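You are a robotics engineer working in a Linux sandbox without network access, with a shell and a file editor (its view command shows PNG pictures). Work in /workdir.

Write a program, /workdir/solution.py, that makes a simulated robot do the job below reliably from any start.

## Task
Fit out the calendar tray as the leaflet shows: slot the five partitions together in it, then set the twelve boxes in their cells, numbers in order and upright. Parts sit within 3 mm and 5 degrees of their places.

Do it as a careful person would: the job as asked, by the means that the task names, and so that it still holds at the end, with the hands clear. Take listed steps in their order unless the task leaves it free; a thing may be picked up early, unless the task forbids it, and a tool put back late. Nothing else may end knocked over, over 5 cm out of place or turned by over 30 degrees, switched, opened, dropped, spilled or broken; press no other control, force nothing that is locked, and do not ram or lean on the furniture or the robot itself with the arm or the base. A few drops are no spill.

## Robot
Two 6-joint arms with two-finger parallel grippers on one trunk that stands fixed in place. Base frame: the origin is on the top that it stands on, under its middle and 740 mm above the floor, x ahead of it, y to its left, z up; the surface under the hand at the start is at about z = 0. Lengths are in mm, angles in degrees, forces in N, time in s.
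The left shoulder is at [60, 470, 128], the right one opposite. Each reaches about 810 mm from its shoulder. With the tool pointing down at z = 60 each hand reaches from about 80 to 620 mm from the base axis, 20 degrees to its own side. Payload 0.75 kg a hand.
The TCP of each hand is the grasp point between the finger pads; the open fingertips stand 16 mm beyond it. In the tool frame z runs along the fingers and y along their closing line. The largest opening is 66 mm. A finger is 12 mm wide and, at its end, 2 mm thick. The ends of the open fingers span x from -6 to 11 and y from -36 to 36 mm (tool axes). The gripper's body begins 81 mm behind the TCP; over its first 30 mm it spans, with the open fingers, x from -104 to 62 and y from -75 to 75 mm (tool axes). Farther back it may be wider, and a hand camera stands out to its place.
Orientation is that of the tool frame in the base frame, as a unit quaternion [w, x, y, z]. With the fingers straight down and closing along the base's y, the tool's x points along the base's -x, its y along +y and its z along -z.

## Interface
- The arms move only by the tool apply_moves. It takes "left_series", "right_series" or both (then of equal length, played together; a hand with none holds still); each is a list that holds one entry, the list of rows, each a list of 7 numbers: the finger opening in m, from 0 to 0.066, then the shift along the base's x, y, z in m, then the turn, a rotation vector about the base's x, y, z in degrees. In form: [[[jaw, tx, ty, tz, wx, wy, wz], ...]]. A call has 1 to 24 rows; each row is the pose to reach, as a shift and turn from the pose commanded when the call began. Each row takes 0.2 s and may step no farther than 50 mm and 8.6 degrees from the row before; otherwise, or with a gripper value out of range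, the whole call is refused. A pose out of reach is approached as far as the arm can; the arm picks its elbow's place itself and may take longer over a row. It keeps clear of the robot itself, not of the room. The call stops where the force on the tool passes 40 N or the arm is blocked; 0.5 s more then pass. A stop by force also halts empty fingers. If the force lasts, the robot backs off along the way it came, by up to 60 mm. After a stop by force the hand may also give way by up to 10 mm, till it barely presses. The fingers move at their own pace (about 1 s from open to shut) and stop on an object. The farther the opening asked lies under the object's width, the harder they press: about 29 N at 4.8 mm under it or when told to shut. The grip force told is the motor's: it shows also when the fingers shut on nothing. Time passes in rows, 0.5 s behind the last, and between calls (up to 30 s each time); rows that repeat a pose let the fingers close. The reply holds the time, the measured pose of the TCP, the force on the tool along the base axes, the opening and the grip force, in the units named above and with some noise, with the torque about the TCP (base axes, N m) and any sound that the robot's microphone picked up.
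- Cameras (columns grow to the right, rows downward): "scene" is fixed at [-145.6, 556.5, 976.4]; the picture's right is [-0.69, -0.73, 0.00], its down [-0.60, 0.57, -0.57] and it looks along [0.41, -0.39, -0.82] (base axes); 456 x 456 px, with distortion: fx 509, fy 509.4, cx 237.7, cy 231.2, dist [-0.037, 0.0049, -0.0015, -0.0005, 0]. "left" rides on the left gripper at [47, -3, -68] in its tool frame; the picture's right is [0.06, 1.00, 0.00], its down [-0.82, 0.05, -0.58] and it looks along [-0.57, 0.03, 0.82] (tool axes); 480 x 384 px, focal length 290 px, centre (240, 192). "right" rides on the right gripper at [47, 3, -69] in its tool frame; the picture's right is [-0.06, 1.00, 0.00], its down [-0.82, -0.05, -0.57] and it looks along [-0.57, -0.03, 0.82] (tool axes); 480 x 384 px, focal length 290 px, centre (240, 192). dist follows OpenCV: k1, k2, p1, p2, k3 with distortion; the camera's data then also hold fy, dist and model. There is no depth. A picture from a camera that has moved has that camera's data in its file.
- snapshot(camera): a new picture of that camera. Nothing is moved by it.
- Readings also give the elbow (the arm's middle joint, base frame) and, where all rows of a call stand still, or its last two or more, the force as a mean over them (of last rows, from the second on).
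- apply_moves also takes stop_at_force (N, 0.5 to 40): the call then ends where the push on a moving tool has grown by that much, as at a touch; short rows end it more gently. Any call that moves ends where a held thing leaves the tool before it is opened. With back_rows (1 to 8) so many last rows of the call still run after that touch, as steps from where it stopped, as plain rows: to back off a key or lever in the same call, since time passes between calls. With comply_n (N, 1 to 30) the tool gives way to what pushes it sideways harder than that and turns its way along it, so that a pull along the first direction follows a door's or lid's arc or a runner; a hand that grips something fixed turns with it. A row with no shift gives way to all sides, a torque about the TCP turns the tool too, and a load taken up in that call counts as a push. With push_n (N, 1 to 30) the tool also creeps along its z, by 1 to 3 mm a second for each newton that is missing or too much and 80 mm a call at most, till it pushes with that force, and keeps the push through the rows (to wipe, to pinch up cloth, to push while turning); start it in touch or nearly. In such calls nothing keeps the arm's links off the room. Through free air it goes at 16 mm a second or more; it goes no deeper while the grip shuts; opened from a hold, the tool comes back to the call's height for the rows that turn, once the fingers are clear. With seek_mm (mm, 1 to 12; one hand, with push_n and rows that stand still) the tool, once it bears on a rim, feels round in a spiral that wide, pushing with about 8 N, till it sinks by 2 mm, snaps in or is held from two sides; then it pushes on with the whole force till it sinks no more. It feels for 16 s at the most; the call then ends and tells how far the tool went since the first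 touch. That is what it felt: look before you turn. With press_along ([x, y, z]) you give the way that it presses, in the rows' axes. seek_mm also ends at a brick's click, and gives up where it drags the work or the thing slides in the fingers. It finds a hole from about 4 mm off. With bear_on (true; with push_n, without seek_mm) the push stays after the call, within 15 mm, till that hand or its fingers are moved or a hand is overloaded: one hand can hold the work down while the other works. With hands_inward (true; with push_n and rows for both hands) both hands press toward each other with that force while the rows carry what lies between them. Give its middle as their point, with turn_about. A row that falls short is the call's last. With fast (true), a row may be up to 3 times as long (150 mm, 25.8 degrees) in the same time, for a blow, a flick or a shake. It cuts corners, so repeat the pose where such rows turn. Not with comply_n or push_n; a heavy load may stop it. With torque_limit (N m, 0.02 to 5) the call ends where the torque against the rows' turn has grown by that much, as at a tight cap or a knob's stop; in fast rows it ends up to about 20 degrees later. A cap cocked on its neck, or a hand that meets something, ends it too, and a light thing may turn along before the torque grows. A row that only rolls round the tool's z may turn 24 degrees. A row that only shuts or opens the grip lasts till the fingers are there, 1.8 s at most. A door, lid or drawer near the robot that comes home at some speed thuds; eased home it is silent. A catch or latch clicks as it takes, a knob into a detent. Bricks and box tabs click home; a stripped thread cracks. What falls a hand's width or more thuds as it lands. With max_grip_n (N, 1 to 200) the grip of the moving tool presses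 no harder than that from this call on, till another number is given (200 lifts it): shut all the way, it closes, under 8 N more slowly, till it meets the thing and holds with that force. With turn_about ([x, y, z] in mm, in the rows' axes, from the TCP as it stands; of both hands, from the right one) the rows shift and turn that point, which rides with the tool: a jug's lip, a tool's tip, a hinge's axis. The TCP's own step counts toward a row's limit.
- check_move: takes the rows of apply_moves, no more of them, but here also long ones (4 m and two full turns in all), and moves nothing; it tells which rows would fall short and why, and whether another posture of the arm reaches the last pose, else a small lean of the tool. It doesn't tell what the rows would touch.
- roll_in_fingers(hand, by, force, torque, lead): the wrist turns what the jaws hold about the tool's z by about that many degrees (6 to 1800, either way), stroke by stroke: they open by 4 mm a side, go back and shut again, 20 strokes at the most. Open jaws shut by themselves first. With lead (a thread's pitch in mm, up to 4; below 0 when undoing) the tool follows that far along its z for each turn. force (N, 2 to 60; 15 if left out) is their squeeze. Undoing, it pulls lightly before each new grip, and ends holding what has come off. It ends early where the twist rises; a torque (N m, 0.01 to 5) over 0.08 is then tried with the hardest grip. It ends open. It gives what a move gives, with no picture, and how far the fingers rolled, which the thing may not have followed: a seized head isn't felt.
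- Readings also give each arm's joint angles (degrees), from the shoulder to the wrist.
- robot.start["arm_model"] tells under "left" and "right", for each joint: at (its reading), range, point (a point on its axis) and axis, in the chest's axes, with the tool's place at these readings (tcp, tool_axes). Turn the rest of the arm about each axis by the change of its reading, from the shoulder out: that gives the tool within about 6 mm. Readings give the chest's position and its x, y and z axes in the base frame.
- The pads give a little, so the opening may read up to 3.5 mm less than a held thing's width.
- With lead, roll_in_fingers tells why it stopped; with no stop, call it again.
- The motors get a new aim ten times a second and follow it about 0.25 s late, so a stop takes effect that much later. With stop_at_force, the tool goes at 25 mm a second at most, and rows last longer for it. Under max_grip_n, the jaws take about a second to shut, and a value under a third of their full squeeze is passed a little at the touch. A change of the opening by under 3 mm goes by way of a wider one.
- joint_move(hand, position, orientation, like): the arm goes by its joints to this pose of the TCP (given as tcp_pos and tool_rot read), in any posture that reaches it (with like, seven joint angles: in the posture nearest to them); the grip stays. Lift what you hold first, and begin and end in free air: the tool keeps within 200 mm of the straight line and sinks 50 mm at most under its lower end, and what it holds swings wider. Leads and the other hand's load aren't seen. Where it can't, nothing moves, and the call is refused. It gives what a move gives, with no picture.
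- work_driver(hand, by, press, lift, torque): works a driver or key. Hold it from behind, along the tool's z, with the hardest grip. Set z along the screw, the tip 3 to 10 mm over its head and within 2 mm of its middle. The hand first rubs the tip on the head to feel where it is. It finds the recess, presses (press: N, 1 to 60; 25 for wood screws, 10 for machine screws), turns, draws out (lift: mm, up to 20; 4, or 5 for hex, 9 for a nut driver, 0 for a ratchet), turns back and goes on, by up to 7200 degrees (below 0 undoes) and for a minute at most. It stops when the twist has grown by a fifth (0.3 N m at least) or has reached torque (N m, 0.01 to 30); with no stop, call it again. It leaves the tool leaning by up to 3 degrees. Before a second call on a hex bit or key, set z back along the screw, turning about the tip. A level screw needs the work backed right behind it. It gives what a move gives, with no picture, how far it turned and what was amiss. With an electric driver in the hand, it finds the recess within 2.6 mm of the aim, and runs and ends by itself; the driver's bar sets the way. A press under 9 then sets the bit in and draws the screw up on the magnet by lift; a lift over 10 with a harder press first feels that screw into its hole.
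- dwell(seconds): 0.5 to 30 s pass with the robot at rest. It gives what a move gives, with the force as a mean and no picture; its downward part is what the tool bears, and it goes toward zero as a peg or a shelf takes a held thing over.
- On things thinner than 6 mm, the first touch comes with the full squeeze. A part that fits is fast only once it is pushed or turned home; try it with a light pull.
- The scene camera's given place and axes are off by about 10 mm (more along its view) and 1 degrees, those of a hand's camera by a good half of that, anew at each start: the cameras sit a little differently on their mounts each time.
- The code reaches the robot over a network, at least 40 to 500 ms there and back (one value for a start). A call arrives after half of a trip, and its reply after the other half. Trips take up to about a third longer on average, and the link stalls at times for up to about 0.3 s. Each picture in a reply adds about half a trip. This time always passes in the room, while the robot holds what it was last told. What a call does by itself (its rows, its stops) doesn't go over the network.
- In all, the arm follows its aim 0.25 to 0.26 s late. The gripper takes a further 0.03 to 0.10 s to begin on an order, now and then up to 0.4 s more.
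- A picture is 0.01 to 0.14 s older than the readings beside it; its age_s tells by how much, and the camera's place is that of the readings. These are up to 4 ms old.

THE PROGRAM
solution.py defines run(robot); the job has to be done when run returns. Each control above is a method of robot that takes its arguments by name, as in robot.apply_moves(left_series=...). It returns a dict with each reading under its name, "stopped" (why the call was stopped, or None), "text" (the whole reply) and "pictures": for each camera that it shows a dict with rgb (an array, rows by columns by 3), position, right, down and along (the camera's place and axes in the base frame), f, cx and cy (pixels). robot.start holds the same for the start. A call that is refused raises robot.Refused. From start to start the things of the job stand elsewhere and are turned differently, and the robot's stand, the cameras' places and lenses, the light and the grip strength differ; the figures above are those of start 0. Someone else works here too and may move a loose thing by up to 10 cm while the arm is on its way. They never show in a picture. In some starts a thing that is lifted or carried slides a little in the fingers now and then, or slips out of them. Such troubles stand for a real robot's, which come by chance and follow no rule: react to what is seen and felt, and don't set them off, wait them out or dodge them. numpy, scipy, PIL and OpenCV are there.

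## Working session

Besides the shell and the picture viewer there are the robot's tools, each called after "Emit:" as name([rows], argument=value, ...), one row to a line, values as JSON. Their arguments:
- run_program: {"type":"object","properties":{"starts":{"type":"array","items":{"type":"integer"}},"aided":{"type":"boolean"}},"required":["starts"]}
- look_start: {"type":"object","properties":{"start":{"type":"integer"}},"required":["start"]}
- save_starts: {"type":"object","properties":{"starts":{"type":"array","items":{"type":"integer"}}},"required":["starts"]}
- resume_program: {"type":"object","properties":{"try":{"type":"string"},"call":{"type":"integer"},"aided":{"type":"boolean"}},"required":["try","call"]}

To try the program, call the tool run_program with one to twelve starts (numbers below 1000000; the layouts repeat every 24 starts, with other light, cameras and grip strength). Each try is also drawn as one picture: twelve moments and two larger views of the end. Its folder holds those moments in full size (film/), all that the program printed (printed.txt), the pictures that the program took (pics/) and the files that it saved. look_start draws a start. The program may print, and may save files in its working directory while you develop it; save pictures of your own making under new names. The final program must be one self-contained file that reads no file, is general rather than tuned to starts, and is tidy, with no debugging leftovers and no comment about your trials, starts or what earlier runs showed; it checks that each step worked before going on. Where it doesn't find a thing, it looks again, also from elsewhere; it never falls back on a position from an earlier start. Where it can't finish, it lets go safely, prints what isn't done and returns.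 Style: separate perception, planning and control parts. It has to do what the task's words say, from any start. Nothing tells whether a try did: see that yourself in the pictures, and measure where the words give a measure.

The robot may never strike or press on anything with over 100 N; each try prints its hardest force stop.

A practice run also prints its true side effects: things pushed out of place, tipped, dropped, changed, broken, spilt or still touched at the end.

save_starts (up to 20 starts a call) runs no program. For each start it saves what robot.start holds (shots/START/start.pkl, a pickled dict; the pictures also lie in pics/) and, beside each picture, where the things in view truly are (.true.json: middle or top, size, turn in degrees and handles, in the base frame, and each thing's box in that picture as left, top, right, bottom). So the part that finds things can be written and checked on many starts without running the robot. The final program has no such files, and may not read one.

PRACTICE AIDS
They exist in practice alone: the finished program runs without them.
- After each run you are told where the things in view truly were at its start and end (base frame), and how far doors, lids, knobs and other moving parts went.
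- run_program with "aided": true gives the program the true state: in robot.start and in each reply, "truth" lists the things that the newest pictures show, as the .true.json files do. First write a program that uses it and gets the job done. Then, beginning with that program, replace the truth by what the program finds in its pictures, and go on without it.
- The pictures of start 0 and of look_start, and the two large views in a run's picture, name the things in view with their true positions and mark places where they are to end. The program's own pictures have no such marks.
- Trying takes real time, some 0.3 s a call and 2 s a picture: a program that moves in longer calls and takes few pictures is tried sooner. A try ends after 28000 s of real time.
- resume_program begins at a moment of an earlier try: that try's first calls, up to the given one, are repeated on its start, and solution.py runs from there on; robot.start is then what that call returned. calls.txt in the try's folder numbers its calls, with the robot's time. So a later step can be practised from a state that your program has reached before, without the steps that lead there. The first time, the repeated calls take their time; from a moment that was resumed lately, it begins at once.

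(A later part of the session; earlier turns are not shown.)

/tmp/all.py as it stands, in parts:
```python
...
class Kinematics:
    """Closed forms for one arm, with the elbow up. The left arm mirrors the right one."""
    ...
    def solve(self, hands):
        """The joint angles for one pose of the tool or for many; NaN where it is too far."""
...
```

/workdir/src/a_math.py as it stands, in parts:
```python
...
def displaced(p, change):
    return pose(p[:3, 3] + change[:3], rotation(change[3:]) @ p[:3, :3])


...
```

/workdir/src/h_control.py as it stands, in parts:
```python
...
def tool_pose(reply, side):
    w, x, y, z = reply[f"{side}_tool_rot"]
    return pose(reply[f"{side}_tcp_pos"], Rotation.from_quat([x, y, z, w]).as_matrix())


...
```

```bash
cd /workdir; grep -v "^   \[" runs/015_start0/dev.txt | cut -c1-220 | head -48; echo; grep -v "^   \[" runs/015_start6/dev.txt | cut -c1-200 | sed -n '14,24p'; ls runs/015_start0/*.png runs/015_start6/*.png | head -30
```

```text
  calibrate left True
  calibrate left True
  calibrate left True
  calibrate left True
  calibrate left True
  calibrate left True
  calibrate left True
  calibrate left True
  calibrate right True
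  calibrate right True
  calibrate right True
  calibrate right True
  [44] update: gone [] new [('box 11', 373, -353, 74, 0.87), ('box 4', 228, -266, 1, 1.0), ('box 2', 246, 292, 142, 1.0), ('box 6', 304, -153, -114, 1.0), ('long partition', 441, 397, 79, 0.97), ('short partition', 404, 
survey: tray [326.57  71.06   0.05] 17 parts
  [46] recognise long partition -> long partition True [ 0.25 -0.72 -1.17  0.04  0.02 -0.05]
== [46] long partition left from [476.5  389.38] 79 to [350.07  71.12] seat grip [-11.23   0.    34.7 ] lean 5
  [48] refine long partition True [-0.05  0.37 -0.07 -0.    0.01  0.11]
  [62] follow 3 [  0.98  60.4    0.96 246.75   0.92  88.56   0.86 258.36] slid [-0.42 -1.09  0.31  0.19 -0.17 -0.12] rel [-1.01 -2.2  57.63  0.55  3.21 -0.43]
  [67] INSERT FAILED something is in the way
  [72] follow 3 [  0.99  64.56   0.99 260.15   0.89  80.32   0.88 225.35] slid [ 2.5  -0.1   2.27 -0.22 -6.94  0.02] rel [  4.11  -1.12  59.74   0.06 -10.31  -0.25]
  [80] follow 2 [  0.99  65.     0.97 178.44   0.93  55.31   0.58 227.44] slid [-0.65  0.05  0.61 -0.03  0.19  0.19] rel [ 0.17  0.52  0.53 -0.22  0.27  0.03]
  [80] follow 5.0 [  0.99  64.98   0.97 178.44   0.93  55.33   0.58 227.44] slid [-0.66  0.05  0.63 -0.03  0.2   0.2 ] rel [ 0.16  0.53  0.54 -0.22  0.28  0.02]
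  [80] INSERT FAILED it can't be made out in the hand
  [85] follow 3 [  0.99  65.7    0.94 246.19   0.93  87.03   0.88 249.6 ] slid [ 0.1   0.02  0.07  0.1  -0.35 -0.02] rel [-0.72  0.4  55.11  0.03  2.77 -0.21]
  [93] follow 2 [  0.99  64.59   0.98 180.15   0.92  54.33   0.57 227.64] slid [-0.06 -0.02  0.39 -0.14  0.18 -0.08] rel [ 0.24  0.29  0.28 -0.03  0.08 -0.12]
  [93] follow 5.0 [  0.99  65.08   0.97 180.15   0.93  55.3    0.57 227.65] slid [-0.73  0.04  0.75 -0.01  0.32 -0.08] rel [-0.42  0.37  0.61  0.09  0.22 -0.11]
  [93] INSERT FAILED it can't be made out in the hand
  [98] follow 3 [  0.99  64.02   0.94 234.69   0.93  84.98   0.86 252.2 ] slid [ 0.1   0.05  0.36  0.05 -0.18  0.03] rel [ 2.68 -0.67 57.5   0.21 -3.22  0.07]
  [106] follow 2 [  0.99  64.34   0.97 181.37   0.94  56.16   0.57 228.27] slid [-0.65  0.04  0.24 -0.13  0.23  0.17] rel [ 0.01  0.48  0.51  0.16  0.12 -0.1 ]
  [106] follow 5.0 [  0.99  64.33   0.97 181.37   0.94  56.17   0.57 228.26] slid [-0.67  0.04  0.25 -0.13  0.24  0.17] rel [-0.01  0.48  0.52  0.17  0.14 -0.1 ]
  [106] INSERT FAILED it can't be made out in the hand
  [111] follow 3 [  0.99  65.85   0.93 237.9    0.94  86.36   0.9  249.48] slid [ 0.08 -0.03 -0.19  0.02 -0.2  -0.04] rel [-1.57  0.76 54.27  0.33  2.96 -0.28]
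  [119] follow 2 [  0.99  65.2    0.99 181.2    0.95  48.9    0.56 229.48] slid [ 0.03 -0.01  0.28 -0.15 -0.08 -0.03] rel [-0.34  0.21  0.13 -0.2  -0.07  0.02]
  [119] follow 5.0 [  0.99  65.2    0.99 181.2    0.95  47.52   0.56 229.48] slid [ 0.04 -0.01  0.25 -0.15 -0.13 -0.03] rel [-0.33  0.21  0.1  -0.2  -0.12  0.02]
  [119] INSERT FAILED it can't be made out in the hand
  [124] follow 3 [  0.99  65.33   0.96 237.91   0.92  85.02   0.86 248.19] slid [-0.02  0.02  0.01 -0.02 -0.3   0.02] rel [ 1.49  0.37 57.56  0.26 -3.28  0.23]
  [132] follow 2 [  0.98  65.49   0.98 180.61   0.88  28.58   0.59 230.26] slid [ 0.24  0.06 -0.11 -0.03 -0.39 -0.04] rel [ 0.08 -0.03 -0.37  0.12 -0.49 -0.11]
  [132] follow 5.0 [  0.98  65.52   0.97 181.23   0.88  28.56   0.59 230.25] slid [ 0.25  0.06 -0.15 -0.03 -0.43 -0.04] rel [ 0.1  -0.02 -0.42  0.11 -0.54 -0.11]
  [132] INSERT FAILED it can't be made out in the hand
[132] TROUBLE long partition it can't be made out in the hand
Traceback (most recent call last):
  File "solution.py", line 1661, in work
    self.fill(seats[0])
    ~~~~~~~~~^^^^^^^^^^
  File "solution.py", line 1732, in <lambda>
    old=getattr(cls,name); setattr(cls,name,lambda s,*a,**k: f(old,s,*a,**k))
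                                                             ~^^^^^^^^^^^^^^
  File "solution.py", line 1776, in _

  calibrate right True
  calibrate right True
  calibrate right True
  [44] update: gone [] new [('box 12', 377, 428, -123, 1.0), ('box 6', 344, -422, -148, 1.0), ('box 1', 248, -299, -99, 1.0), ('box 2', 233, 285, 169, 1.0), ('short partition', 338, -291, 97, 0.94), (
survey: tray [320.28 -30.02   0.04] 18 parts
  [47] recognise long partition -> long partition True [ 1.07 -0.18  0.03  0.79  0.11 -0.02]
== [47] long partition left from [447.85 281.8 ] 91 to [343.78 -30.13] seat grip [-18.77   0.    34.7 ] lean 5
  [49] refine long partition False [0. 0. 0. 0. 0. 0.]
[49] TROUBLE long partition it isn't where it was
  [51] recognise long partition -> long partition True [-0.21 -0.14 -1.08  0.1  -0.07  0.05]
== [51] long partition left from [447.99 281.59] 91 to [343.78 -30.13] seat grip [-18.77   0.    34.7 ] lean 5
runs/015_start0/106follow2.png
runs/015_start0/106follow5.0.png
runs/015_start0/119follow2.png
runs/015_start0/119follow5.0.png
runs/015_start0/132follow2.png
runs/015_start0/132follow5.0.png
runs/015_start0/80follow2.png
runs/015_start0/80follow5.0.png
runs/015_start0/93follow2.png
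runs/015_start0/93follow5.0.png
runs/015_start0/film.png
runs/015_start6/101refine.png
runs/015_start6/105refine.png
runs/015_start6/109refine.png
runs/015_start6/49refine.png
runs/015_start6/53refine.png
runs/015_start6/57refine.png
runs/015_start6/61refine.png
runs/015_start6/65refine.png
runs/015_start6/69refine.png
runs/015_start6/73refine.png
runs/015_start6/77refine.png
runs/015_start6/81refine.png
runs/015_start6/85refine.png
runs/015_start6/89refine.png
runs/015_start6/93refine.png
runs/015_start6/97refine.png
runs/015_start6/film.png
```

```bash
cd /workdir; awk '/== .*box 9 .*seat/{f=1} f' runs/015_start4/dev.txt | cut -c1-210 | head -42
```

```text
== [537] box 9 left from [ 108.35 -139.34] 9 to [277.47 100.43] seat grip [ 2.61 13.53 54.02] lean 15
   [538] r at [ 244.6 -342.1  245.4] miss [ 0.14 -0.9   2.51  0.34  0.17 -0.21] F [4 3 3] 66.1
   [539] l at [ 113.9 -119.8   90. ] miss [ 0.31  1.81 -4.53  0.16  0.23 -0.17] F [-1  0  2] 65.9
  [540] refine box 9 True [-0.25  0.66 -0.52  0.14 -0.09  0.13]
   [541] l at [ 114.5 -121.9   77.9] miss [ 1.5  -0.83  0.5   0.03 -0.09  0.31] F [ 0 -2  3] 32.1
   [542] l at [ 112.  -121.3   65.3] miss [-0.88 -0.27 -1.11 -0.09  0.2  -0.14] F [ 0 -3  3] 32.1
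   [543] l at [ 112.1 -121.9   57.9] miss [-0.68 -0.9   0.49 -0.18  0.12 -0.05] F [ 1 -2  2] 32.1
   [544] l at [ 111.6 -120.9   49.9] miss [-1.11  0.08 -1.52 -0.01  0.08  0.09] F [0 4 1] 32.1
   [545] l at [ 112.5 -120.6   49.7] miss [-0.21  0.38 -1.72  0.21 -0.06 -0.06] F [-1  3  1] 12.4
   [546] l at [ 113.5 -122.1   65.8] miss [ 0.89 -1.47  6.11 -0.64 -0.26  0.03] F [  1 -10   0] 12.4
   [547] l at [ 113.5 -122.6   89. ] miss [ 0.61 -1.87  3.32 -0.53 -0.16 -0.11] F [-1  0 -4] 12.4
   [548] l at [295.1 104.  135.8] miss [ 0.06 -2.19  1.51  0.79 -0.37  0.29] F [0 0 2] 12.4 rel [ 1.41  0.28 74.68  0.31  0.81  0.24]
   [549] l at [296.7 103.9 112.5] miss [-0.28 -0.15  1.12 -0.35 -0.09 -0.18] F [-5  8 -2] 12.4 rel [-1.45 -2.04 52.5  -4.12  3.9  -0.18]
  [550] follow 3 [ 0.97 33.88  0.97 97.04] slid [ 0.94  1.76 -1.    1.02 -0.68  0.53] rel [-1.58 -0.16 51.29 -3.14  3.26  0.14]
   [551] l at [296.4 103.6 106.2] miss [ 0.15  0.23  0.78 -0.18 -0.2   0.03] F [-6  7 -1] 12.4 rel [-1.93 -1.54 45.12 -4.04  4.07  0.04]
   [552] l at [295.6 103.7 100.1] miss [-0.66  0.3  -0.33 -0.05  0.12  0.18] F [ 1 -2  2] 12.4 rel [-2.05 -2.66 39.14 -4.38  4.19  0.18]
   [554] l at [295.9 104.5  83.9] miss [ 0.23  0.26  1.87  0.12 -0.1  -0.31] F [ 5 -7 -1] 12.4 rel [ 1.03  1.81 21.81  0.11  0.12 -0.33]
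   [555] l at [294.5 105.2  80.3] miss [ 0.33 -0.58  4.25 -0.37 -0.23 -0.18] F [ 4 -7 -1] 12.4 rel [ 0.87  0.56 18.23  0.24 -0.37 -0.19]
   [556] l at [294.4 105.9  67.5] miss [ 0.25  0.11 -0.56  0.21  0.08 -0.18] F [1 1 2] 12.4 rel [-0.36  0.16  5.42 -0.08  0.2  -0.19]
   [557] l at [293.9 106.7  62.9] miss [-0.22  0.9   2.82  0.29  0.42 -0.35] F [ 0 -2 14] 12.3 rel [-1.24 -0.63  0.89 -0.41  0.26 -0.39]
  [558] follow 2 [  0.93  98.59   0.98 137.06] slid [-0.32 -0.14  2.13  0.66 -0.12  0.11] rel [-0.3  -0.13  3.53  0.43  0.18 -0.17]
  [558] INSERT FAILED it hasn't gone home
   [559] l at [294.7 106.1  74.4] miss [ 0.79 -0.72  1.37 -0.12 -0.19 -0.18] F [-1  1 -4] 12.3 rel [ 0.47  0.83 14.85  0.62  0.06 -0.35]
   [560] l at [294.9 106.5 123.6] miss [ 0.89 -0.14  2.26 -0.22 -0.31 -0.47] F [ 1  0 -4] 12.3 rel [-0.09  1.06 64.08  0.76 -0.05 -0.64]
   [561] l at [294.7 110.3 113.6] miss [ 2.2   1.65  2.55  0.24 -0.18 -0.21] F [ 6 -7  1] 12.3 rel [-0.06  4.22 53.83  4.43 -4.02 -0.25]
  [562] follow 3 [  0.93  66.68   0.78 127.37] slid [-0.31  0.24 -1.05  0.06  0.71  0.58] rel [-0.6   4.35 52.44  4.72 -3.66  0.29]
   [563] l at [291.9 108.8 102.8] miss [-0.64  0.18 -2.68  0.18  0.33  0.03] F [ 0 -1  2] 12.3 rel [ 1.56  0.94 41.76  3.92 -4.07  0.04]
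   [564] l at [292.9 109.   99.1] miss [ 0.38  0.37 -1.38  0.04 -0.11 -0.19] F [ 3 -1  2] 12.3 rel [ 1.43  2.35 37.97  4.35 -4.21 -0.19]
   [566] l at [294.  106.9  81.2] miss [ 0.91 -1.21  0.46 -0.11  0.14  0.17] F [-4  6 -1] 12.3 rel [-0.16 -0.69 20.53 -0.14 -0.11  0.15]
   [567] l at [295.1 105.8  76.2] miss [ 0.55 -0.8   1.45  0.04  0.22  0.16] F [-5  7  0] 12.3 rel [ 0.79  0.36 15.53 -0.23  0.03  0.13]
   [568] l at [295.2 106.3  66.5] miss [ 0.68 -0.32 -0.26  0.14  0.03  0.33] F [ 1 -1  2] 12.4 rel [ 0.25  0.64  5.75 -0.05  0.15  0.33]
   [569] l at [295.  105.6  62.6] miss [ 0.52 -1.04  3.83 -0.21  0.14  0.08] F [ 2 -2 14] 12.4 rel [ 1.25  0.41  1.91 -0.15 -0.22  0.05]
  [570] follow 2 [  0.84 102.49   0.98 135.67] slid [-0.73 -0.5   2.34  0.12  0.44 -0.08] rel [-0.16 -0.19  4.06 -0.09 -0.19 -0.01]
  [570] INSERT FAILED it hasn't gone home
   [571] l at [295.2 104.3  73.9] miss [ 0.24 -1.44  1.23  0.04  0.15  0.23] F [-1  1 -5] 12.4 rel [ 1.29 -0.08 15.35 -0.26 -0.16  0.2 ]
   [572] l at [295.7 104.4 124.4] miss [ 0.62 -1.16  3.84 -0.44 -0.    0.01] F [ 1  0 -3] 12.4 rel [ 1.37  0.47 65.92 -0.08 -0.64 -0.01]
   [573] l at [297.7 100.8 109.6] miss [ 0.74 -2.39  0.68 -0.16  0.01  0.06] F [-5  7 -2] 12.4 rel [ 0.64 -1.11 52.11 -4.25  4.08  0.03]
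  [574] follow 3 [ 0.94 33.9   0.96 94.13] slid [ 1.2   1.26 -3.24  0.53 -1.04 -0.94] rel [ 0.32  0.29 49.66 -4.    3.05 -0.93]
   [575] l at [295.6 104.1 103.7] miss [-0.41  1.69 -0.85  0.16  0.36  0.06] F [1 0 1] 12.4 rel [-3.66 -2.61 43.66 -4.6   4.39  0.05]
   [576] l at [296.1 103.   99.7] miss [0.08 0.56 0.14 0.06 0.   0.1 ] F [ 2 -2  3] 12.4 rel [-2.46 -1.81 39.54 -4.25  4.3   0.1 ]
   [578] l at [295.5 103.9  84.2] miss [ 0.02  0.65  2.96 -0.04 -0.56  0.05] F [ 5 -8  0] 12.4 rel [ 0.86  1.97 22.81  0.54 -0.02  0.05]
   [579] l at [294.7 104.4  79.1] miss [ 0.71 -0.4   3.84 -0.43 -0.57 -0.18] F [ 6 -7  0] 12.4 rel [ 0.73  1.25 17.73  0.58 -0.42 -0.17]
```

```bash
cd /workdir; python - <<'E'
import cv2,numpy as np
a=cv2.imread('runs/015_start0/80follow2.png'); b=cv2.imread('runs/015_start6/49refine.png')
print(a.shape,b.shape)
cv2.imwrite('view/a.png',np.hstack([a[:,960:],b]))
E
grep -h "follow\|FAILED\|==" runs/015_start3/dev.txt | head -4 | cut -c1-200; grep -h "follow 2\|FAILED\|==" runs/015_start4/dev.txt | cut -c1-175 | head -64
```

```text
(768, 1920, 3) (768, 960, 3)
== [47] long partition left from [446.84 341.01] 88 to [351.25  69.86] seat grip [-11.23   0.    34.7 ] lean 5
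  [63] follow 3 [  0.96  66.38   1.   265.67   0.9   86.4    0.97 189.72] slid [-0.01 -0.31  0.18 -0.03 -0.33  0.49] rel [ 0.58 -0.68 55.91 -0.03  2.53  0.35]
  [68] INSERT FAILED something is in the way
  [73] follow 3 [  0.78  65.03   0.   301.56   0.42  92.96   0.03 208.52] slid [ 0.12  0.01  2.18  0.17 -5.31 -0.08] rel [ 0.88 -1.64 57.28 -0.06 -8.04 -0.24]
== [47] long partition left from [449.94 334.85] 75 to [350.34  16.37] seat grip [-18.77   0.    34.7 ] lean 5
  [67] INSERT FAILED something is in the way
  [72] INSERT FAILED it can't be made out in the hand
  [76] INSERT FAILED it can't be made out in the hand
  [88] follow 2 [  0.99  84.43   0.99 177.13   1.    48.53   0.81 246.15] slid [ 0.44 -0.21 -0.38 -0.21 -2.39  0.13] rel [ 0.67  0.05  5.93 -0.83 -0.36 -0.03]
  [88] INSERT FAILED it hasn't gone home
  [101] follow 2 [  0.98  85.63   0.99 170.77   1.    44.01   0.76 259.48] slid [ 0.06 -0.13  0.4  -0.21 -0.06  0.03] rel [ 0.84  0.28  0.15 -0.45 -0.32  0.03]
== [108] long partition left from [418.77 344.66] 75 to [303.34  16.73] seat grip [-11.23   0.    34.7 ] lean 5
  [128] INSERT FAILED something is in the way
  [141] follow 2 [  0.95  89.88   0.96 146.34   0.97  53.13   0.82 232.27] slid [-0.08  0.01  0.74 -0.01  0.24  0.1 ] rel [ 0.06  0.23  0.22 -0.15  0.1   0.01]
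== [147] short partition right from [ 445.32 -285.36] 81 to [327.28  75.55] seat grip [-55.23   0.    33.92] lean 15
  [170] INSERT FAILED something is in the way
  [183] follow 2 [  0.96  67.76   1.   162.21   1.    35.42   0.88 271.12] slid [ 0.23 -0.1   0.43 -0.32 -0.4  -0.04] rel [ 0.6   0.62  0.76 -0.08 -0.2  -0.01]
== [190] short partition right from [ 481.08 -291.55] 81 to [326.84  16.55] seat grip [-3.77  0.   34.7 ] lean 5
  [215] follow 2 [  0.78  73.28   1.    18.85   1.    35.38   0.9  218.72] slid [-0.14 -0.01  0.44 -0.06 -0.01 -0.15] rel [ 0.34  0.19  0.39 -0.14 -0.2   0.03]
== [221] short partition right from [ 515.26 -298.13] 80 to [326.39 -42.45] seat grip [-3.77  0.   34.7 ] lean 5
  [247] follow 2 [  0.84  68.37   0.98 150.85   0.95  35.61   0.93 229.42] slid [-0.27  0.04  0.12  0.09  0.06 -0.2 ] rel [-0.75 -0.36  0.09 -0.05 -0.06  0.15]
== [253] box 1 right from [  55.74 -329.94] -40 to [187.4  92.6] table grip [-1.29 12.55 54.4 ] lean 5
== [274] box 1 left from [187.4  92.6] 180 to [377.46  99.67] seat grip [-3.72  9.66 54.4 ] lean 5
  [292] INSERT FAILED something is in the way
  [304] follow 2 [  0.83  52.86   0.99 110.71] slid [-0.31 -0.5   1.03 -0.83  0.74 -0.12] rel [-0.04 -0.37  2.31 -0.75  0.22  0.38]
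== [310] box 2 left from [282.   228.84] 176 to [377.06  45.67] seat grip [-3.77  9.   54.4 ] lean 5
  [330] follow 2 [ 0.93 58.69  0.97 66.96] slid [-1.66 -0.26  0.04 -0.3   2.26 -1.22] rel [-0.15 -0.02  2.15 -0.34  1.48 -1.54]
== [336] box 3 right from [ 239.18 -250.13] -103 to [376.61 -13.32] seat grip [ 1.29  5.45 54.4 ] lean 5
  [357] follow 2 [  0.94  52.45   0.95 298.58] slid [ 0.65 -2.54 -0.3  -2.98 -0.94  0.21] rel [ 0.42 -1.02  1.27 -2.42 -1.14  0.51]
== [364] box 4 right from [ 259.5  -167.02] 170 to [376.21 -67.32] seat grip [ 0.66  5.28 54.4 ] lean 5
  [385] follow 2 [  0.9   50.67   0.93 236.19] slid [ 0.73 -2.88  0.83 -4.66 -0.78  0.33] rel [-0.   -2.61  2.9  -4.12 -0.75  0.35]
  [385] INSERT FAILED it hasn't gone home
  [397] follow 2 [  0.85  50.73   0.96 224.36] slid [ 0.75 -0.57 -0.18 -0.75 -0.64  0.62] rel [-0.55  0.27  1.46 -0.7   0.01  0.51]
== [405] box 5 left from [123.65  51.91] 140 to [327.46 100.05] seat grip [-0.    5.23 54.4 ] lean 5
  [427] follow 2 [ 0.93 33.4   0.92 82.37] slid [-0.35 -2.2  -0.31 -2.98  0.03  0.22] rel [ 0.82 -0.4   1.7  -2.61 -0.57  0.3 ]
== [434] box 6 right from [ 299.8 -485.2] 7 to [327.06  46.05] seat grip [ 2.9   5.54 54.24] lean 10
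== [442] box 6 right from [ 222.31 -546.08] 8 to [327.06  46.05] seat grip [ 2.9   5.54 54.24] lean 10
  [464] follow 2 [  0.91  57.97   0.84 132.3 ] slid [ 1.07 -1.44  0.11 -1.87 -1.56 -0.05] rel [-0.14 -0.04  1.57 -1.62 -1.43 -0.09]
== [471] box 7 left from [344.25 521.04] -4 to [326.61 -12.95] seat grip [-1.89  5.73 54.4 ] lean 5
  [490] INSERT FAILED something is in the way
  [502] follow 2 [  0.94  43.86   0.95 138.85] slid [-0.05 -1.28 -1.01 -0.93  0.08  0.01] rel [ 1.23 -0.73  0.86 -0.82 -0.51 -0.32]
== [510] box 8 right from [181.08 -32.76] -64 to [326.21 -66.95] seat grip [ 3.55 10.29 54.4 ] lean 5
  [531] follow 2 [  0.82  63.98   0.96 176.9 ] slid [ 0.06 -0.54  0.34 -0.19 -0.21 -0.11] rel [ 0.02 -0.25  2.01  0.46 -0.12  0.02]
== [537] box 9 left from [ 108.35 -139.34] 9 to [277.47 100.43] seat grip [ 2.61 13.53 54.02] lean 15
  [558] follow 2 [  0.93  98.59   0.98 137.06] slid [-0.32 -0.14  2.13  0.66 -0.12  0.11] rel [-0.3  -0.13  3.53  0.43  0.18 -0.17]
  [558] INSERT FAILED it hasn't gone home
  [570] follow 2 [  0.84 102.49   0.98 135.67] slid [-0.73 -0.5   2.34  0.12  0.44 -0.08] rel [-0.16 -0.19  4.06 -0.09 -0.19 -0.01]
  [570] INSERT FAILED it hasn't gone home
  [582] follow 2 [  0.94  98.58   0.96 135.07] slid [-0.55 -0.76  2.16 -0.54  0.25  0.09] rel [-0.31 -0.29  3.78  0.19  0.24 -0.02]
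  [582] INSERT FAILED it hasn't gone home
  [594] follow 2 [  0.9   99.65   0.98 139.22] slid [ 0.06 -0.78  2.62  0.19 -0.23  0.43] rel [ 0.11 -0.11  4.19  0.03 -0.54  0.14]
  [594] INSERT FAILED it hasn't gone home
  [606] follow 2 [  0.98  93.81   0.98 137.94] slid [ 0.29  0.78  0.88  1.05 -0.69 -0.02] rel [ 0.21  0.21  3.27  1.2  -0.67 -0.01]
  [606] INSERT FAILED it hasn't gone home
  [618] follow 2 [  0.97  93.93   0.98 138.27] slid [ 0.45  0.    1.49  0.44 -0.64  0.03] rel [ 0.27  0.03  3.5   0.47 -0.59  0.02]
  [618] INSERT FAILED it hasn't gone home
```

View /workdir/view/a.png

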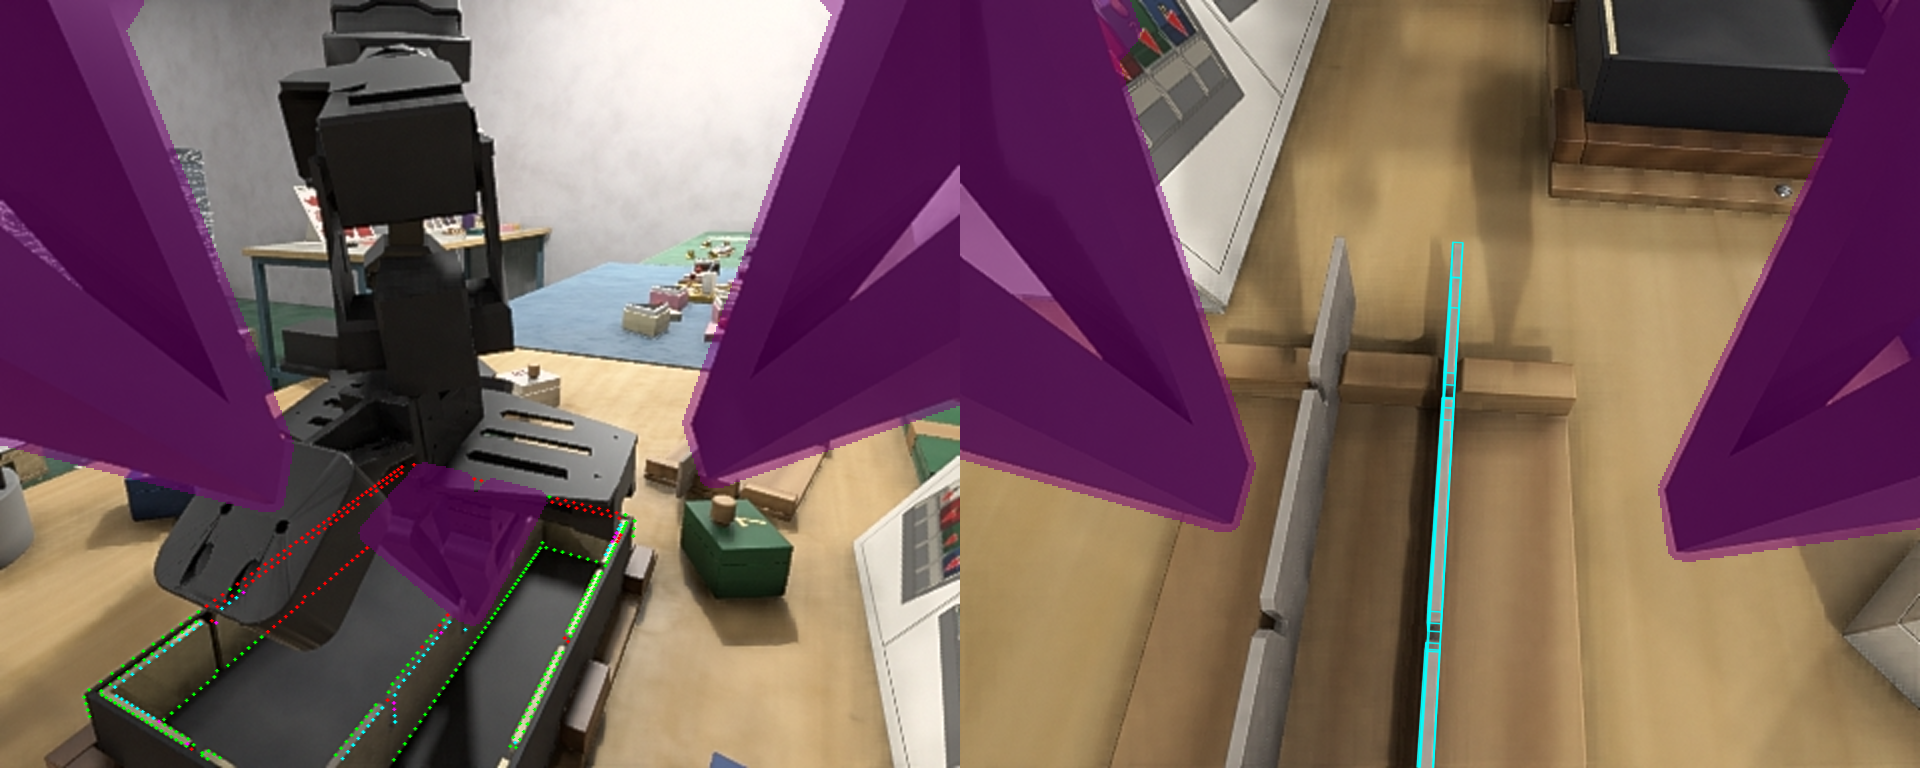

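```bash
cd /workdir; python - <<'E'
import cv2,numpy as np
a=cv2.imread('runs/015_start3/73follow3.png'); cv2.imwrite('view/a.png',cv2.resize(a,None,fx=.7,fy=.7,interpolation=cv2.INTER_AREA))
E
f(){ awk -v a=$2 -v b=$3 'match($0,/\[[0-9]+\]/){n=substr($0,RSTART+1,RLENGTH-2)+0} n>=a&&n<=b&&/^   \[/' runs/$1/dev.txt | sed 's/ at \[[^]]*\]//' | cut -c1-170; echo; }; f 015_start0 63 69; f 015_start0 73 78; f 015_start3 64 69;  f 015_start4 124 128; f 015_start4 166 170; f 015_start4 288 292; f 015_start4 486 490
```

```text
   [63] l miss [-0.93  0.32  0.62 -0.17 -0.17  0.13] F [ 1 -2  3] 1.5 rel [-1.25 -0.82 49.25  0.16  2.98  0.13]
   [64] l miss [-0.73  0.84 -2.78  0.64  0.32  0.22] F [-4  6  0] 1.5 rel [-2.27 -0.87 40.7  -0.32  3.79  0.22]
   [65] l miss [ 0.54  0.    2.78 -0.42 -0.48  0.03] F [ 2 -2  5] 1.5 rel [ 1.51  0.81 22.49  0.48 -0.42  0.02]
   [66] l miss [ 0.74 -0.93  5.19 -0.42 -0.48  0.01] F [0 1 6] 1.5 rel [ 1.2   1.01 19.3   0.48 -0.42  0.01]
   [67] l miss [ 0.94 -0.8   9.49 -0.58 -0.48 -0.01] F [-1  2 15] 1.5 rel [ 1.18  1.2  15.63  0.47 -0.59 -0.  ]
   [68] l miss [ 0.9  -0.43  2.69 -0.07 -0.25  0.01] F [ 0  1 -3] 1.5 rel [ 1.68  2.25 28.36  0.73 -0.66  0.02]
   [69] l miss [ 1.1  -0.87  1.59 -0.06 -0.27  0.1 ] F [-1  1 -4] 1.5 rel [ 2.1   2.46 63.74  0.74 -0.65  0.1 ]

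   [73] l miss [ 0.96  0.38  0.85 -0.12 -0.37 -0.23] F [-5  8 -2] 1.5 rel [ 0.73  1.11 49.49  0.36 -3.27 -0.25]
   [74] l miss [-0.94  0.2  -0.05 -0.04  0.18  0.12] F [ 2 -2  3] 1.5 rel [ 0.85 -1.02 43.54 -0.18 -3.2   0.13]
   [75] l miss [ 0.81 -0.74 -0.3   0.03  0.06 -0.15] F [ 0 -2  2] 1.5 rel [-0.53  0.75 19.3  -0.06  0.04 -0.15]
   [76] l miss [0.81 0.23 0.1  0.11 0.12 0.01] F [ 0 -2  2] 1.5 rel [-0.3   0.74 14.08 -0.12  0.11  0.01]
   [77] l miss [ 0.91 -0.24  1.6   0.03  0.05 -0.02] F [ 1 -1  3] 1.5 rel [ 0.23  0.88  7.6  -0.05  0.03 -0.01]
   [78] l miss [ 1.01 -0.4   2.41  0.02  0.07 -0.2 ] F [-1 -1  5] 1.5 rel [ 0.4   0.94  0.4  -0.07  0.03 -0.19]

   [64] l miss [-0.84 -0.32 -1.    0.18  0.22 -0.05] F [-1  2  1] 1.7 rel [-0.83 -0.99 47.52 -0.22  3.34 -0.05]
   [65] l miss [ 0.46 -0.55 -0.9   0.28 -0.17 -0.12] F [0 0 2] 1.7 rel [-0.62  0.54 42.68  0.18  3.42 -0.11]
   [66] l miss [ 0.93  1.16  3.42 -0.31  0.03 -0.1 ] F [0 2 5] 1.7 rel [ 0.21  0.93 23.09 -0.03 -0.28 -0.09]
   [67] l miss [ 0.94  0.08  3.91 -0.47  0.04 -0.14] F [1 0 5] 1.7 rel [ 0.14  0.91 18.02 -0.04 -0.45 -0.13]
   [68] l miss [ 0.92  0.13  9.1  -0.71 -0.21 -0.19] F [ 1 -1 13] 1.7 rel [ 0.22  1.03 15.32  0.21 -0.69 -0.18]
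   [69] l miss [-0.67 -0.34 -1.39  0.06  0.55  0.09] F [-2  1 -7] 1.7 rel [ 0.46  0.05 23.81 -0.34 -0.61 -0.07]

   [125] l miss [-0.64  0.81 -1.91  0.19  0.14 -0.65] F [ 1 -2  2] 1.9 rel [-1.95 -0.86 46.63 -0.09  3.32 -0.65]
   [126] l miss [ 0.05 -0.01  0.09  0.1  -0.15 -0.15] F [ 1 -2  2] 1.9 rel [-1.11  0.1  43.63  0.16  3.26 -0.15]
   [127] l miss [ 1.88 -0.1  10.56 -0.81 -0.41 -0.14] F [ 4 -6  5] 1.9 rel [ 1.8   2.15 30.44  0.44 -0.81 -0.16]
   [128] l miss [ 1.89 -1.37 16.05 -1.29 -0.75 -0.12] F [ 3 -6  8] 1.9 rel [ 2.08  2.36 30.5   0.77 -1.29 -0.14]

   [167] r miss [-0.08 -1.77 -4.39 -0.62  0.21 -0.17] F [-2 -2  1] 1.8 rel [-1.13 -2.36 44.09 -0.61  4.63 -0.19]
   [168] r miss [ 0.54  0.71  2.01  0.29  0.06 -0.03] F [ 5 16  2] 1.8 rel [-0.51  0.86 45.48  0.29  4.51 -0.04]
   [169] r miss [-0.66  1.51  9.37  0.65 -0.19  0.19] F [ 3 11  4] 1.8 rel [ 0.66  2.05 29.07  0.65 -0.17  0.14]
   [170] r miss [ 0.49  1.31 14.07  0.9  -0.43  0.17] F [3 8 6] 1.8 rel [ 0.68  2.   28.44  0.9  -0.41  0.11]

   [288] l miss [-0.07 -0.37  2.17 -0.2   0.09  0.09] F [ 6 -7  1] 12.4 rel [-1.29 -2.01 46.63 -4.33  4.04  0.07]
   [289] l miss [-0.55  0.43 -1.93 -0.12 -0.01  0.13] F [1 0 2] 12.4 rel [-2.15 -2.4  37.48 -4.24  4.12  0.16]
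   [291] l miss [-0.74 -1.35  5.32 -0.12 -0.33 -0.32] F [ 5 -6  1] 12.4 rel [ 2.91  0.99 25.29  0.33 -0.12 -0.35]
   [292] l miss [-0.1  -2.54  7.61 -0.26 -0.33 -0.26] F [ 4 -5  1] 12.4 rel [ 2.76  0.13 21.62  0.32 -0.27 -0.3 ]

   [486] l miss [0.   0.94 0.75 0.08 0.26 0.18] F [  7 -13   2] 12.6 rel [-2.85 -2.11 45.37 -4.51  4.32  0.16]
   [487] l miss [ 1.08  1.63  0.55  0.26 -0.38  0.22] F [  8 -12   1] 12.6 rel [-3.73 -0.47 39.96 -3.88  4.51  0.25]
   [489] l miss [ 0.88 -1.95 13.95 -1.31 -0.63 -0.32] F [ 4 -8  8] 12.6 rel [ 4.62  3.02 34.08  0.66 -1.32 -0.33]
   [490] l miss [ 1.27 -2.94 19.64 -1.93 -1.17 -0.28] F [ 5 -9 10] 12.5 rel [ 4.66  2.43 33.78  1.21 -1.92 -0.28]
```

View /workdir/view/a.png

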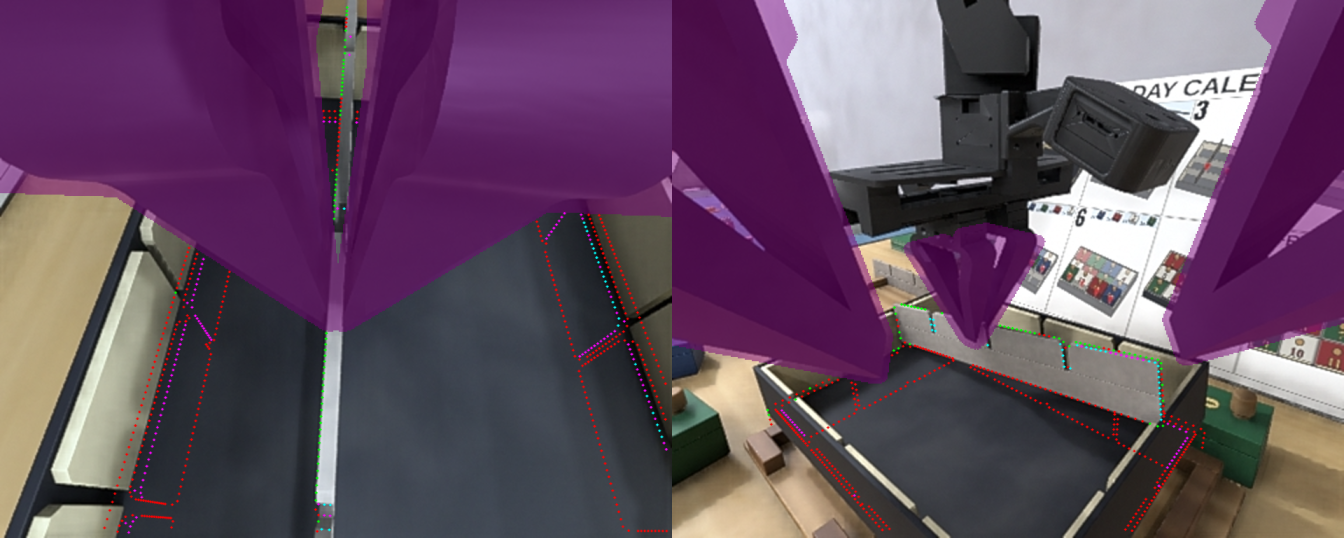

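```bash
cd /workdir; cat > dev/jd.py <<'E'
# joint data: per call, commanded joints of every row and the reading after it
import pickle,glob,sys
exec(''.join(open(f).read() for f in sorted(glob.glob('/workdir/src/*.py'))))
np.set_printoptions(linewidth=200,suppress=True,precision=2)
def load(run,side):
    L=pickle.load(open(f'/workdir/runs/{run}/log.pkl','rb')); st=L[0][2]
    K=Kinematics(st['arm_model'][side],st['chest position']); told=tool_pose(st,side); out=[]
    for i,(n,k,r) in enumerate(L):
        if n=='snapshot' or i==0: continue
        ser=k.get(side+'_series'); rows=[told]
        if ser:
            rows=[displaced(told,np.array(x[1:])*[1e3,1e3,1e3,1,1,1]) for x in ser[0]]; told=rows[-1]
        out.append(dict(i=i,moved=bool(ser),C=K.solve(np.array(rows)),q=K.solve(tool_pose(r,side)),t=r['time_s'],F=np.array(r[side+'_force'])))
    return K,out
if __name__=='__main__':
    K,D=load(sys.argv[1],sys.argv[2]); a,b=map(int,sys.argv[3:5]); p=None
    for d in D:
        if p and a<=d['i']<=b: print(d['i'],len(d['C']),'dt %.1f'%(d['t']-p['t']),'dC',d['C'][-1]-p['C'][-1],'dq',d['q']-p['q'],'res',d['q']-d['C'][-1])
        p=d
E
python dev/jd.py 015_start0 left 55 130 | cut -c1-170
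```

```text
55 6 dt 1.9 dC [-0.01 -2.21 -2.03 -0.35  4.22  0.52] dq [ 0.07 -2.32 -2.11 -0.34  4.15  0.74] res [ 0.22  1.13  0.94 -0.7  -0.24  0.86]
56 20 dt 4.9 dC [ 25.85 -17.25   5.48  -8.39   0.06 -83.98] dq [ 24.96 -17.21   4.78  -6.47   0.58 -85.48] res [-0.68  1.17  0.24  1.22  0.27 -0.63]
57 12 dt 3.2 dC [ 19.59  29.95 -30.59  -2.31  18.05 -35.93] dq [ 19.43  29.11 -32.1   -2.26  19.27 -36.24] res [-0.84  0.33 -1.27  1.27  1.5  -0.94]
58 1 dt 4.9 dC [0. 0. 0. 0. 0. 0.] dq [ 0.1   0.1  -0.03 -0.1  -0.05  0.11] res [-0.74  0.43 -1.3   1.17  1.46 -0.83]
59 1 dt 1.0 dC [0. 0. 0. 0. 0. 0.] dq [-0.    0.12 -0.12  0.02  0.11 -0.01] res [-0.75  0.55 -1.42  1.19  1.57 -0.84]
60 6 dt 2.0 dC [ 0.62  2.28 -1.73 -1.48  1.18  0.88] dq [ 0.74  1.7  -0.54 -1.35  0.66  0.82] res [-0.63 -0.03 -0.23  1.32  1.05 -0.9 ]
63 4 dt 2.7 dC [-0.48  0.85  1.13  0.52 -1.14  0.02] dq [-0.3   0.51  0.81  0.37 -1.16  0.22] res [-0.45 -0.36 -0.55  1.17  1.03 -0.71]
64 3 dt 1.5 dC [-0.04  0.46  0.27  0.   -0.6  -0.36] dq [-0.03  1.04 -0.07 -0.05 -0.02  0.09] res [-0.43  0.22 -0.9   1.11  1.61 -0.26]
65 16 dt 4.0 dC [-0.7  -0.74  5.54  1.7  -7.88 -0.64] dq [-0.71 -1.54  6.08  1.61 -8.51 -0.81] res [-0.45 -0.58 -0.36  1.03  0.98 -0.42]
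66 3 dt 1.4 dC [-0.08  0.16  0.85 -0.02 -1.01 -0.01] dq [-0.04  0.17  0.35 -0.01 -0.52 -0.02] res [-0.41 -0.57 -0.86  1.05  1.48 -0.44]
67 4 dt 1.6 dC [ 0.    0.55  0.66 -0.02 -1.2   0.09] dq [-0.06  0.14  0.49  0.09 -0.76 -0.06] res [-0.47 -0.98 -1.04  1.15  1.92 -0.59]
68 5 dt 1.8 dC [-0.02 -4.04 -2.03 -0.03  2.35 -0.13] dq [ 0.   -0.73 -1.27 -0.14  1.8  -0.02] res [-0.45  2.33 -0.27  1.04  1.36 -0.48]
69 8 dt 2.4 dC [-0.01 -1.89 -3.96  0.07  5.83 -0.43] dq [ 0.   -1.59 -4.23  0.03  5.82 -0.2 ] res [-0.43  2.64 -0.55  1.    1.35 -0.25]
70 4 dt 1.6 dC [-0.78 -1.34  4.49  1.85 -4.43 -0.98] dq [-0.66 -1.76  4.1   1.95 -4.43 -1.33] res [-0.31  2.23 -0.95  1.11  1.35 -0.6 ]
73 9 dt 3.7 dC [ 1.86  7.47 -7.35 -4.21  7.67  2.43] dq [ 1.61  4.92 -6.17 -4.26  6.98  2.15] res [-0.56 -0.33  0.24  1.05  0.66 -0.89]
74 3 dt 1.4 dC [ 0.01  0.4   1.29  0.4  -0.95  0.18] dq [ 0.01  0.36  0.54  0.44 -0.5   0.33] res [-0.55 -0.37 -0.51  1.1   1.11 -0.74]
75 16 dt 4.0 dC [ 0.65  3.29 -0.8  -2.    0.21  0.98] dq [ 0.63  3.54 -1.19 -1.86  0.33  0.74] res [-0.57 -0.12 -0.9   1.24  1.23 -0.97]
76 3 dt 1.4 dC [ 0.08  0.56  0.1   0.01 -0.64  0.16] dq [ 0.    0.44  0.25  0.04 -0.57  0.22] res [-0.65 -0.24 -0.75  1.27  1.31 -0.92]
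77 4 dt 1.6 dC [ 0.    0.51  0.67 -0.02 -1.17  0.16] dq [ 0.03  0.4   0.56 -0.03 -1.06  0.13] res [-0.62 -0.35 -0.86  1.26  1.42 -0.94]
78 4 dt 1.6 dC [ 0.    0.54  0.62 -0.02 -1.15  0.16] dq [ 0.01  0.49  0.54 -0.02 -1.04 -0.05] res [-0.61 -0.4  -0.93  1.26  1.53 -1.15]
81 5 dt 3.2 dC [-0.01 -3.16 -2.14 -0.02  2.36 -0.7 ] dq [ 0.03 -0.23 -1.32 -0.09  2.06  0.12] res [-0.57  2.53 -0.12  1.19  1.22 -0.34]
82 10 dt 2.8 dC [-0.02 -2.6  -5.54  0.03  8.06 -1.11] dq [ 0.03 -2.42 -6.03 -0.09  8.06 -1.12] res [-0.51  2.71 -0.61  1.07  1.22 -0.35]
83 5 dt 1.8 dC [ 0.7   4.83 -2.44 -1.53  2.79  0.96] dq [ 0.51  2.08 -1.95 -1.29  2.33  0.41] res [-0.71 -0.03 -0.11  1.31  0.76 -0.9 ]
86 4 dt 2.7 dC [ 0.11  0.51  1.38 -0.18 -0.98  0.33] dq [ 0.16  0.46  0.79 -0.39 -0.63  0.54] res [-0.66 -0.09 -0.71  1.11  1.11 -0.69]
87 3 dt 1.4 dC [ 0.01  0.16  0.54  0.34 -0.81  0.07] dq [ 0.01  0.07  0.27  0.4  -0.67 -0.02] res [-0.66 -0.17 -0.97  1.16  1.26 -0.78]
88 17 dt 4.2 dC [-0.78 -3.4   6.03  1.39 -7.78 -0.03] dq [-0.6  -1.22  5.7   1.29 -7.31 -0.12] res [-0.48  2.01 -1.31  1.06  1.72 -0.87]
89 3 dt 1.4 dC [-0.08  2.7   0.8  -0.   -0.97  0.05] dq [-0.    0.37  1.34  0.   -1.59  0.08] res [-0.4  -0.32 -0.77  1.07  1.11 -0.83]
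90 4 dt 1.7 dC [ 0.    0.52  0.66 -0.02 -1.16  0.47] dq [-0.05  0.46  1.03  0.03 -1.36  0.41] res [-0.45 -0.38 -0.39  1.12  0.91 -0.88]
91 4 dt 1.6 dC [ 0.    0.54  0.62 -0.02 -1.15  0.16] dq [ 0.01  0.33  0.45 -0.03 -0.89  0.1 ] res [-0.45 -0.6  -0.55  1.1   1.17 -0.95]
94 5 dt 3.3 dC [ 0.06 -3.6  -1.37 -0.07  1.77 -0.38] dq [-0.03 -0.49 -0.94 -0.01  1.79 -0.02] res [-0.54  2.52 -0.13  1.16  1.18 -0.59]
95 10 dt 2.8 dC [-0.02 -2.64 -5.49  0.04  8.05 -1.15] dq [ 0.   -2.44 -5.85 -0.    8.14 -0.67] res [-0.52  2.73 -0.49  1.12  1.28 -0.11]
96 5 dt 1.8 dC [-0.75 -1.73  4.93  1.73 -5.15 -0.46] dq [-0.55 -2.13  4.19  1.66 -4.94 -0.67] res [-0.32  2.33 -1.23  1.05  1.48 -0.32]
99 4 dt 2.8 dC [-0.1   2.87  0.98 -0.01 -1.12 -0.03] dq [-0.15  0.38  1.14  0.06 -1.08 -0.06] res [-0.36 -0.16 -1.07  1.12  1.52 -0.35]
100 3 dt 1.4 dC [-0.01  0.21  0.61 -0.04 -0.9   0.05] dq [-0.03  0.2   0.94 -0.01 -1.14  0.05] res [-0.39 -0.17 -0.74  1.15  1.29 -0.35]
101 16 dt 4.0 dC [ 0.86  3.21 -0.85 -1.91  0.3   1.31] dq [ 0.86  2.84 -0.51 -1.95 -0.29  1.02] res [-0.38 -0.54 -0.4   1.11  0.7  -0.63]
102 3 dt 1.4 dC [ 0.08  0.57  0.09  0.01 -0.64  0.17] dq [ 0.02  0.65 -0.01 -0.04 -0.26  0.15] res [-0.45 -0.45 -0.51  1.07  1.08 -0.64]
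103 4 dt 1.6 dC [ 0.    0.51  0.66 -0.02 -1.17  0.17] dq [-0.01  0.45  0.51  0.06 -1.1  -0.08] res [-0.46 -0.51 -0.66  1.15  1.14 -0.89]
104 4 dt 1.7 dC [ 0.    0.54  0.61 -0.02 -1.15  0.17] dq [-0.01  0.52  0.45  0.   -0.96  0.26] res [-0.47 -0.53 -0.83  1.17  1.33 -0.8 ]
107 5 dt 3.3 dC [ 0.15 -3.45 -1.65 -0.28  1.76 -0.56] dq [ 0.03 -0.66 -0.62 -0.26  1.19 -0.38] res [-0.59  2.26  0.2   1.19  0.76 -0.62]
108 10 dt 2.8 dC [-0.02 -2.63 -5.46  0.04  8.01 -1.18] dq [ 0.01 -2.4  -5.97  0.1   8.19 -0.9 ] res [-0.56  2.49 -0.3   1.26  0.94 -0.34]
109 5 dt 1.8 dC [ 0.54  5.4  -3.43 -1.27  3.55  0.74] dq [ 0.45  2.64 -2.76 -1.43  3.07  0.29] res [-0.65 -0.27  0.37  1.09  0.47 -0.79]
112 4 dt 2.7 dC [ 0.06  0.47  1.37  0.06 -0.97  0.26] dq [ 0.02  0.53  0.22 -0.   -0.36  0.34] res [-0.69 -0.22 -0.78  1.03  1.08 -0.72]
113 3 dt 1.4 dC [ 0.05  0.2   0.67  0.34 -0.83  0.15] dq [ 0.06  0.55  0.24  0.43 -0.41 -0.04] res [-0.69  0.13 -1.2   1.12  1.5  -0.91]
114 16 dt 4.0 dC [-0.77 -3.66  6.19  1.35 -7.95  0.08] dq [-0.41 -1.65  6.42  1.1  -8.2   0.49] res [-0.33  2.14 -0.97  0.87  1.25 -0.5 ]
115 3 dt 1.4 dC [-0.08  2.7   0.81  0.   -0.98  0.04] dq [-0.17  0.27  1.    0.34 -1.13 -0.1 ] res [-0.42 -0.29 -0.78  1.21  1.1  -0.64]
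116 4 dt 1.6 dC [ 0.    0.52  0.66 -0.01 -1.16  0.47] dq [ 0.02  0.5   0.61 -0.05 -0.84  0.29] res [-0.4  -0.3  -0.84  1.17  1.42 -0.81]
117 4 dt 1.7 dC [ 0.    0.54  0.62 -0.02 -1.15  0.17] dq [-0.08  0.49  0.57 -0.03 -1.06  0.03] res [-0.48 -0.36 -0.89  1.17  1.5  -0.95]
120 5 dt 3.3 dC [ 0.09 -3.44 -1.66  0.04  2.07 -0.31] dq [ 0.17 -0.92 -0.37 -0.23  1.14  0.17] res [-0.41  2.16  0.4   0.9   0.57 -0.47]
121 10 dt 2.8 dC [-0.02 -2.62 -5.54  0.03  8.08 -1.15] dq [-0.02 -2.59 -5.83 -0.02  8.27 -0.9 ] res [-0.4   2.19  0.11  0.86  0.76 -0.22]
122 5 dt 1.9 dC [-0.77 -1.82  5.08  1.6  -5.4  -0.43] dq [-0.69 -1.57  3.59  1.65 -4.44 -0.41] res [-0.32  2.44 -1.38  0.9   1.72 -0.2 ]
125 4 dt 2.6 dC [-0.    3.03  0.74  0.07 -0.98 -0.03] dq [-0.17  0.47  1.13  0.21 -1.44 -0.48] res [-0.49 -0.12 -0.99  1.04  1.26 -0.64]
126 3 dt 1.4 dC [ 0.26  0.26  0.47 -0.06 -0.61  0.55] dq [ 0.07  0.14  0.69  0.01 -0.82  0.13] res [-0.68 -0.24 -0.76  1.11  1.05 -1.07]
127 16 dt 4.1 dC [ 0.65  3.31 -0.85 -1.9   0.4   1.14] dq [ 0.79  3.34 -0.93 -1.86  0.45  1.3 ] res [-0.54 -0.2  -0.84  1.15  1.11 -0.9 ]
128 3 dt 1.4 dC [ 0.08  0.56  0.09  0.01 -0.64  0.17] dq [ 0.02  0.53  0.37 -0.   -0.89  0.12] res [-0.59 -0.23 -0.56  1.14  0.85 -0.95]
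129 4 dt 1.6 dC [ 0.    0.51  0.67 -0.01 -1.17  0.17] dq [ 0.    0.27  0.76 -0.01 -1.03  0.11] res [-0.59 -0.48 -0.46  1.15  0.99 -1.  ]
130 4 dt 1.6 dC [ 0.    0.54  0.62 -0.02 -1.15  0.17] dq [-0.    0.25  0.78 -0.05 -1.25  0.2 ] res [-0.6  -0.77 -0.3   1.12  0.89 -0.96]
```

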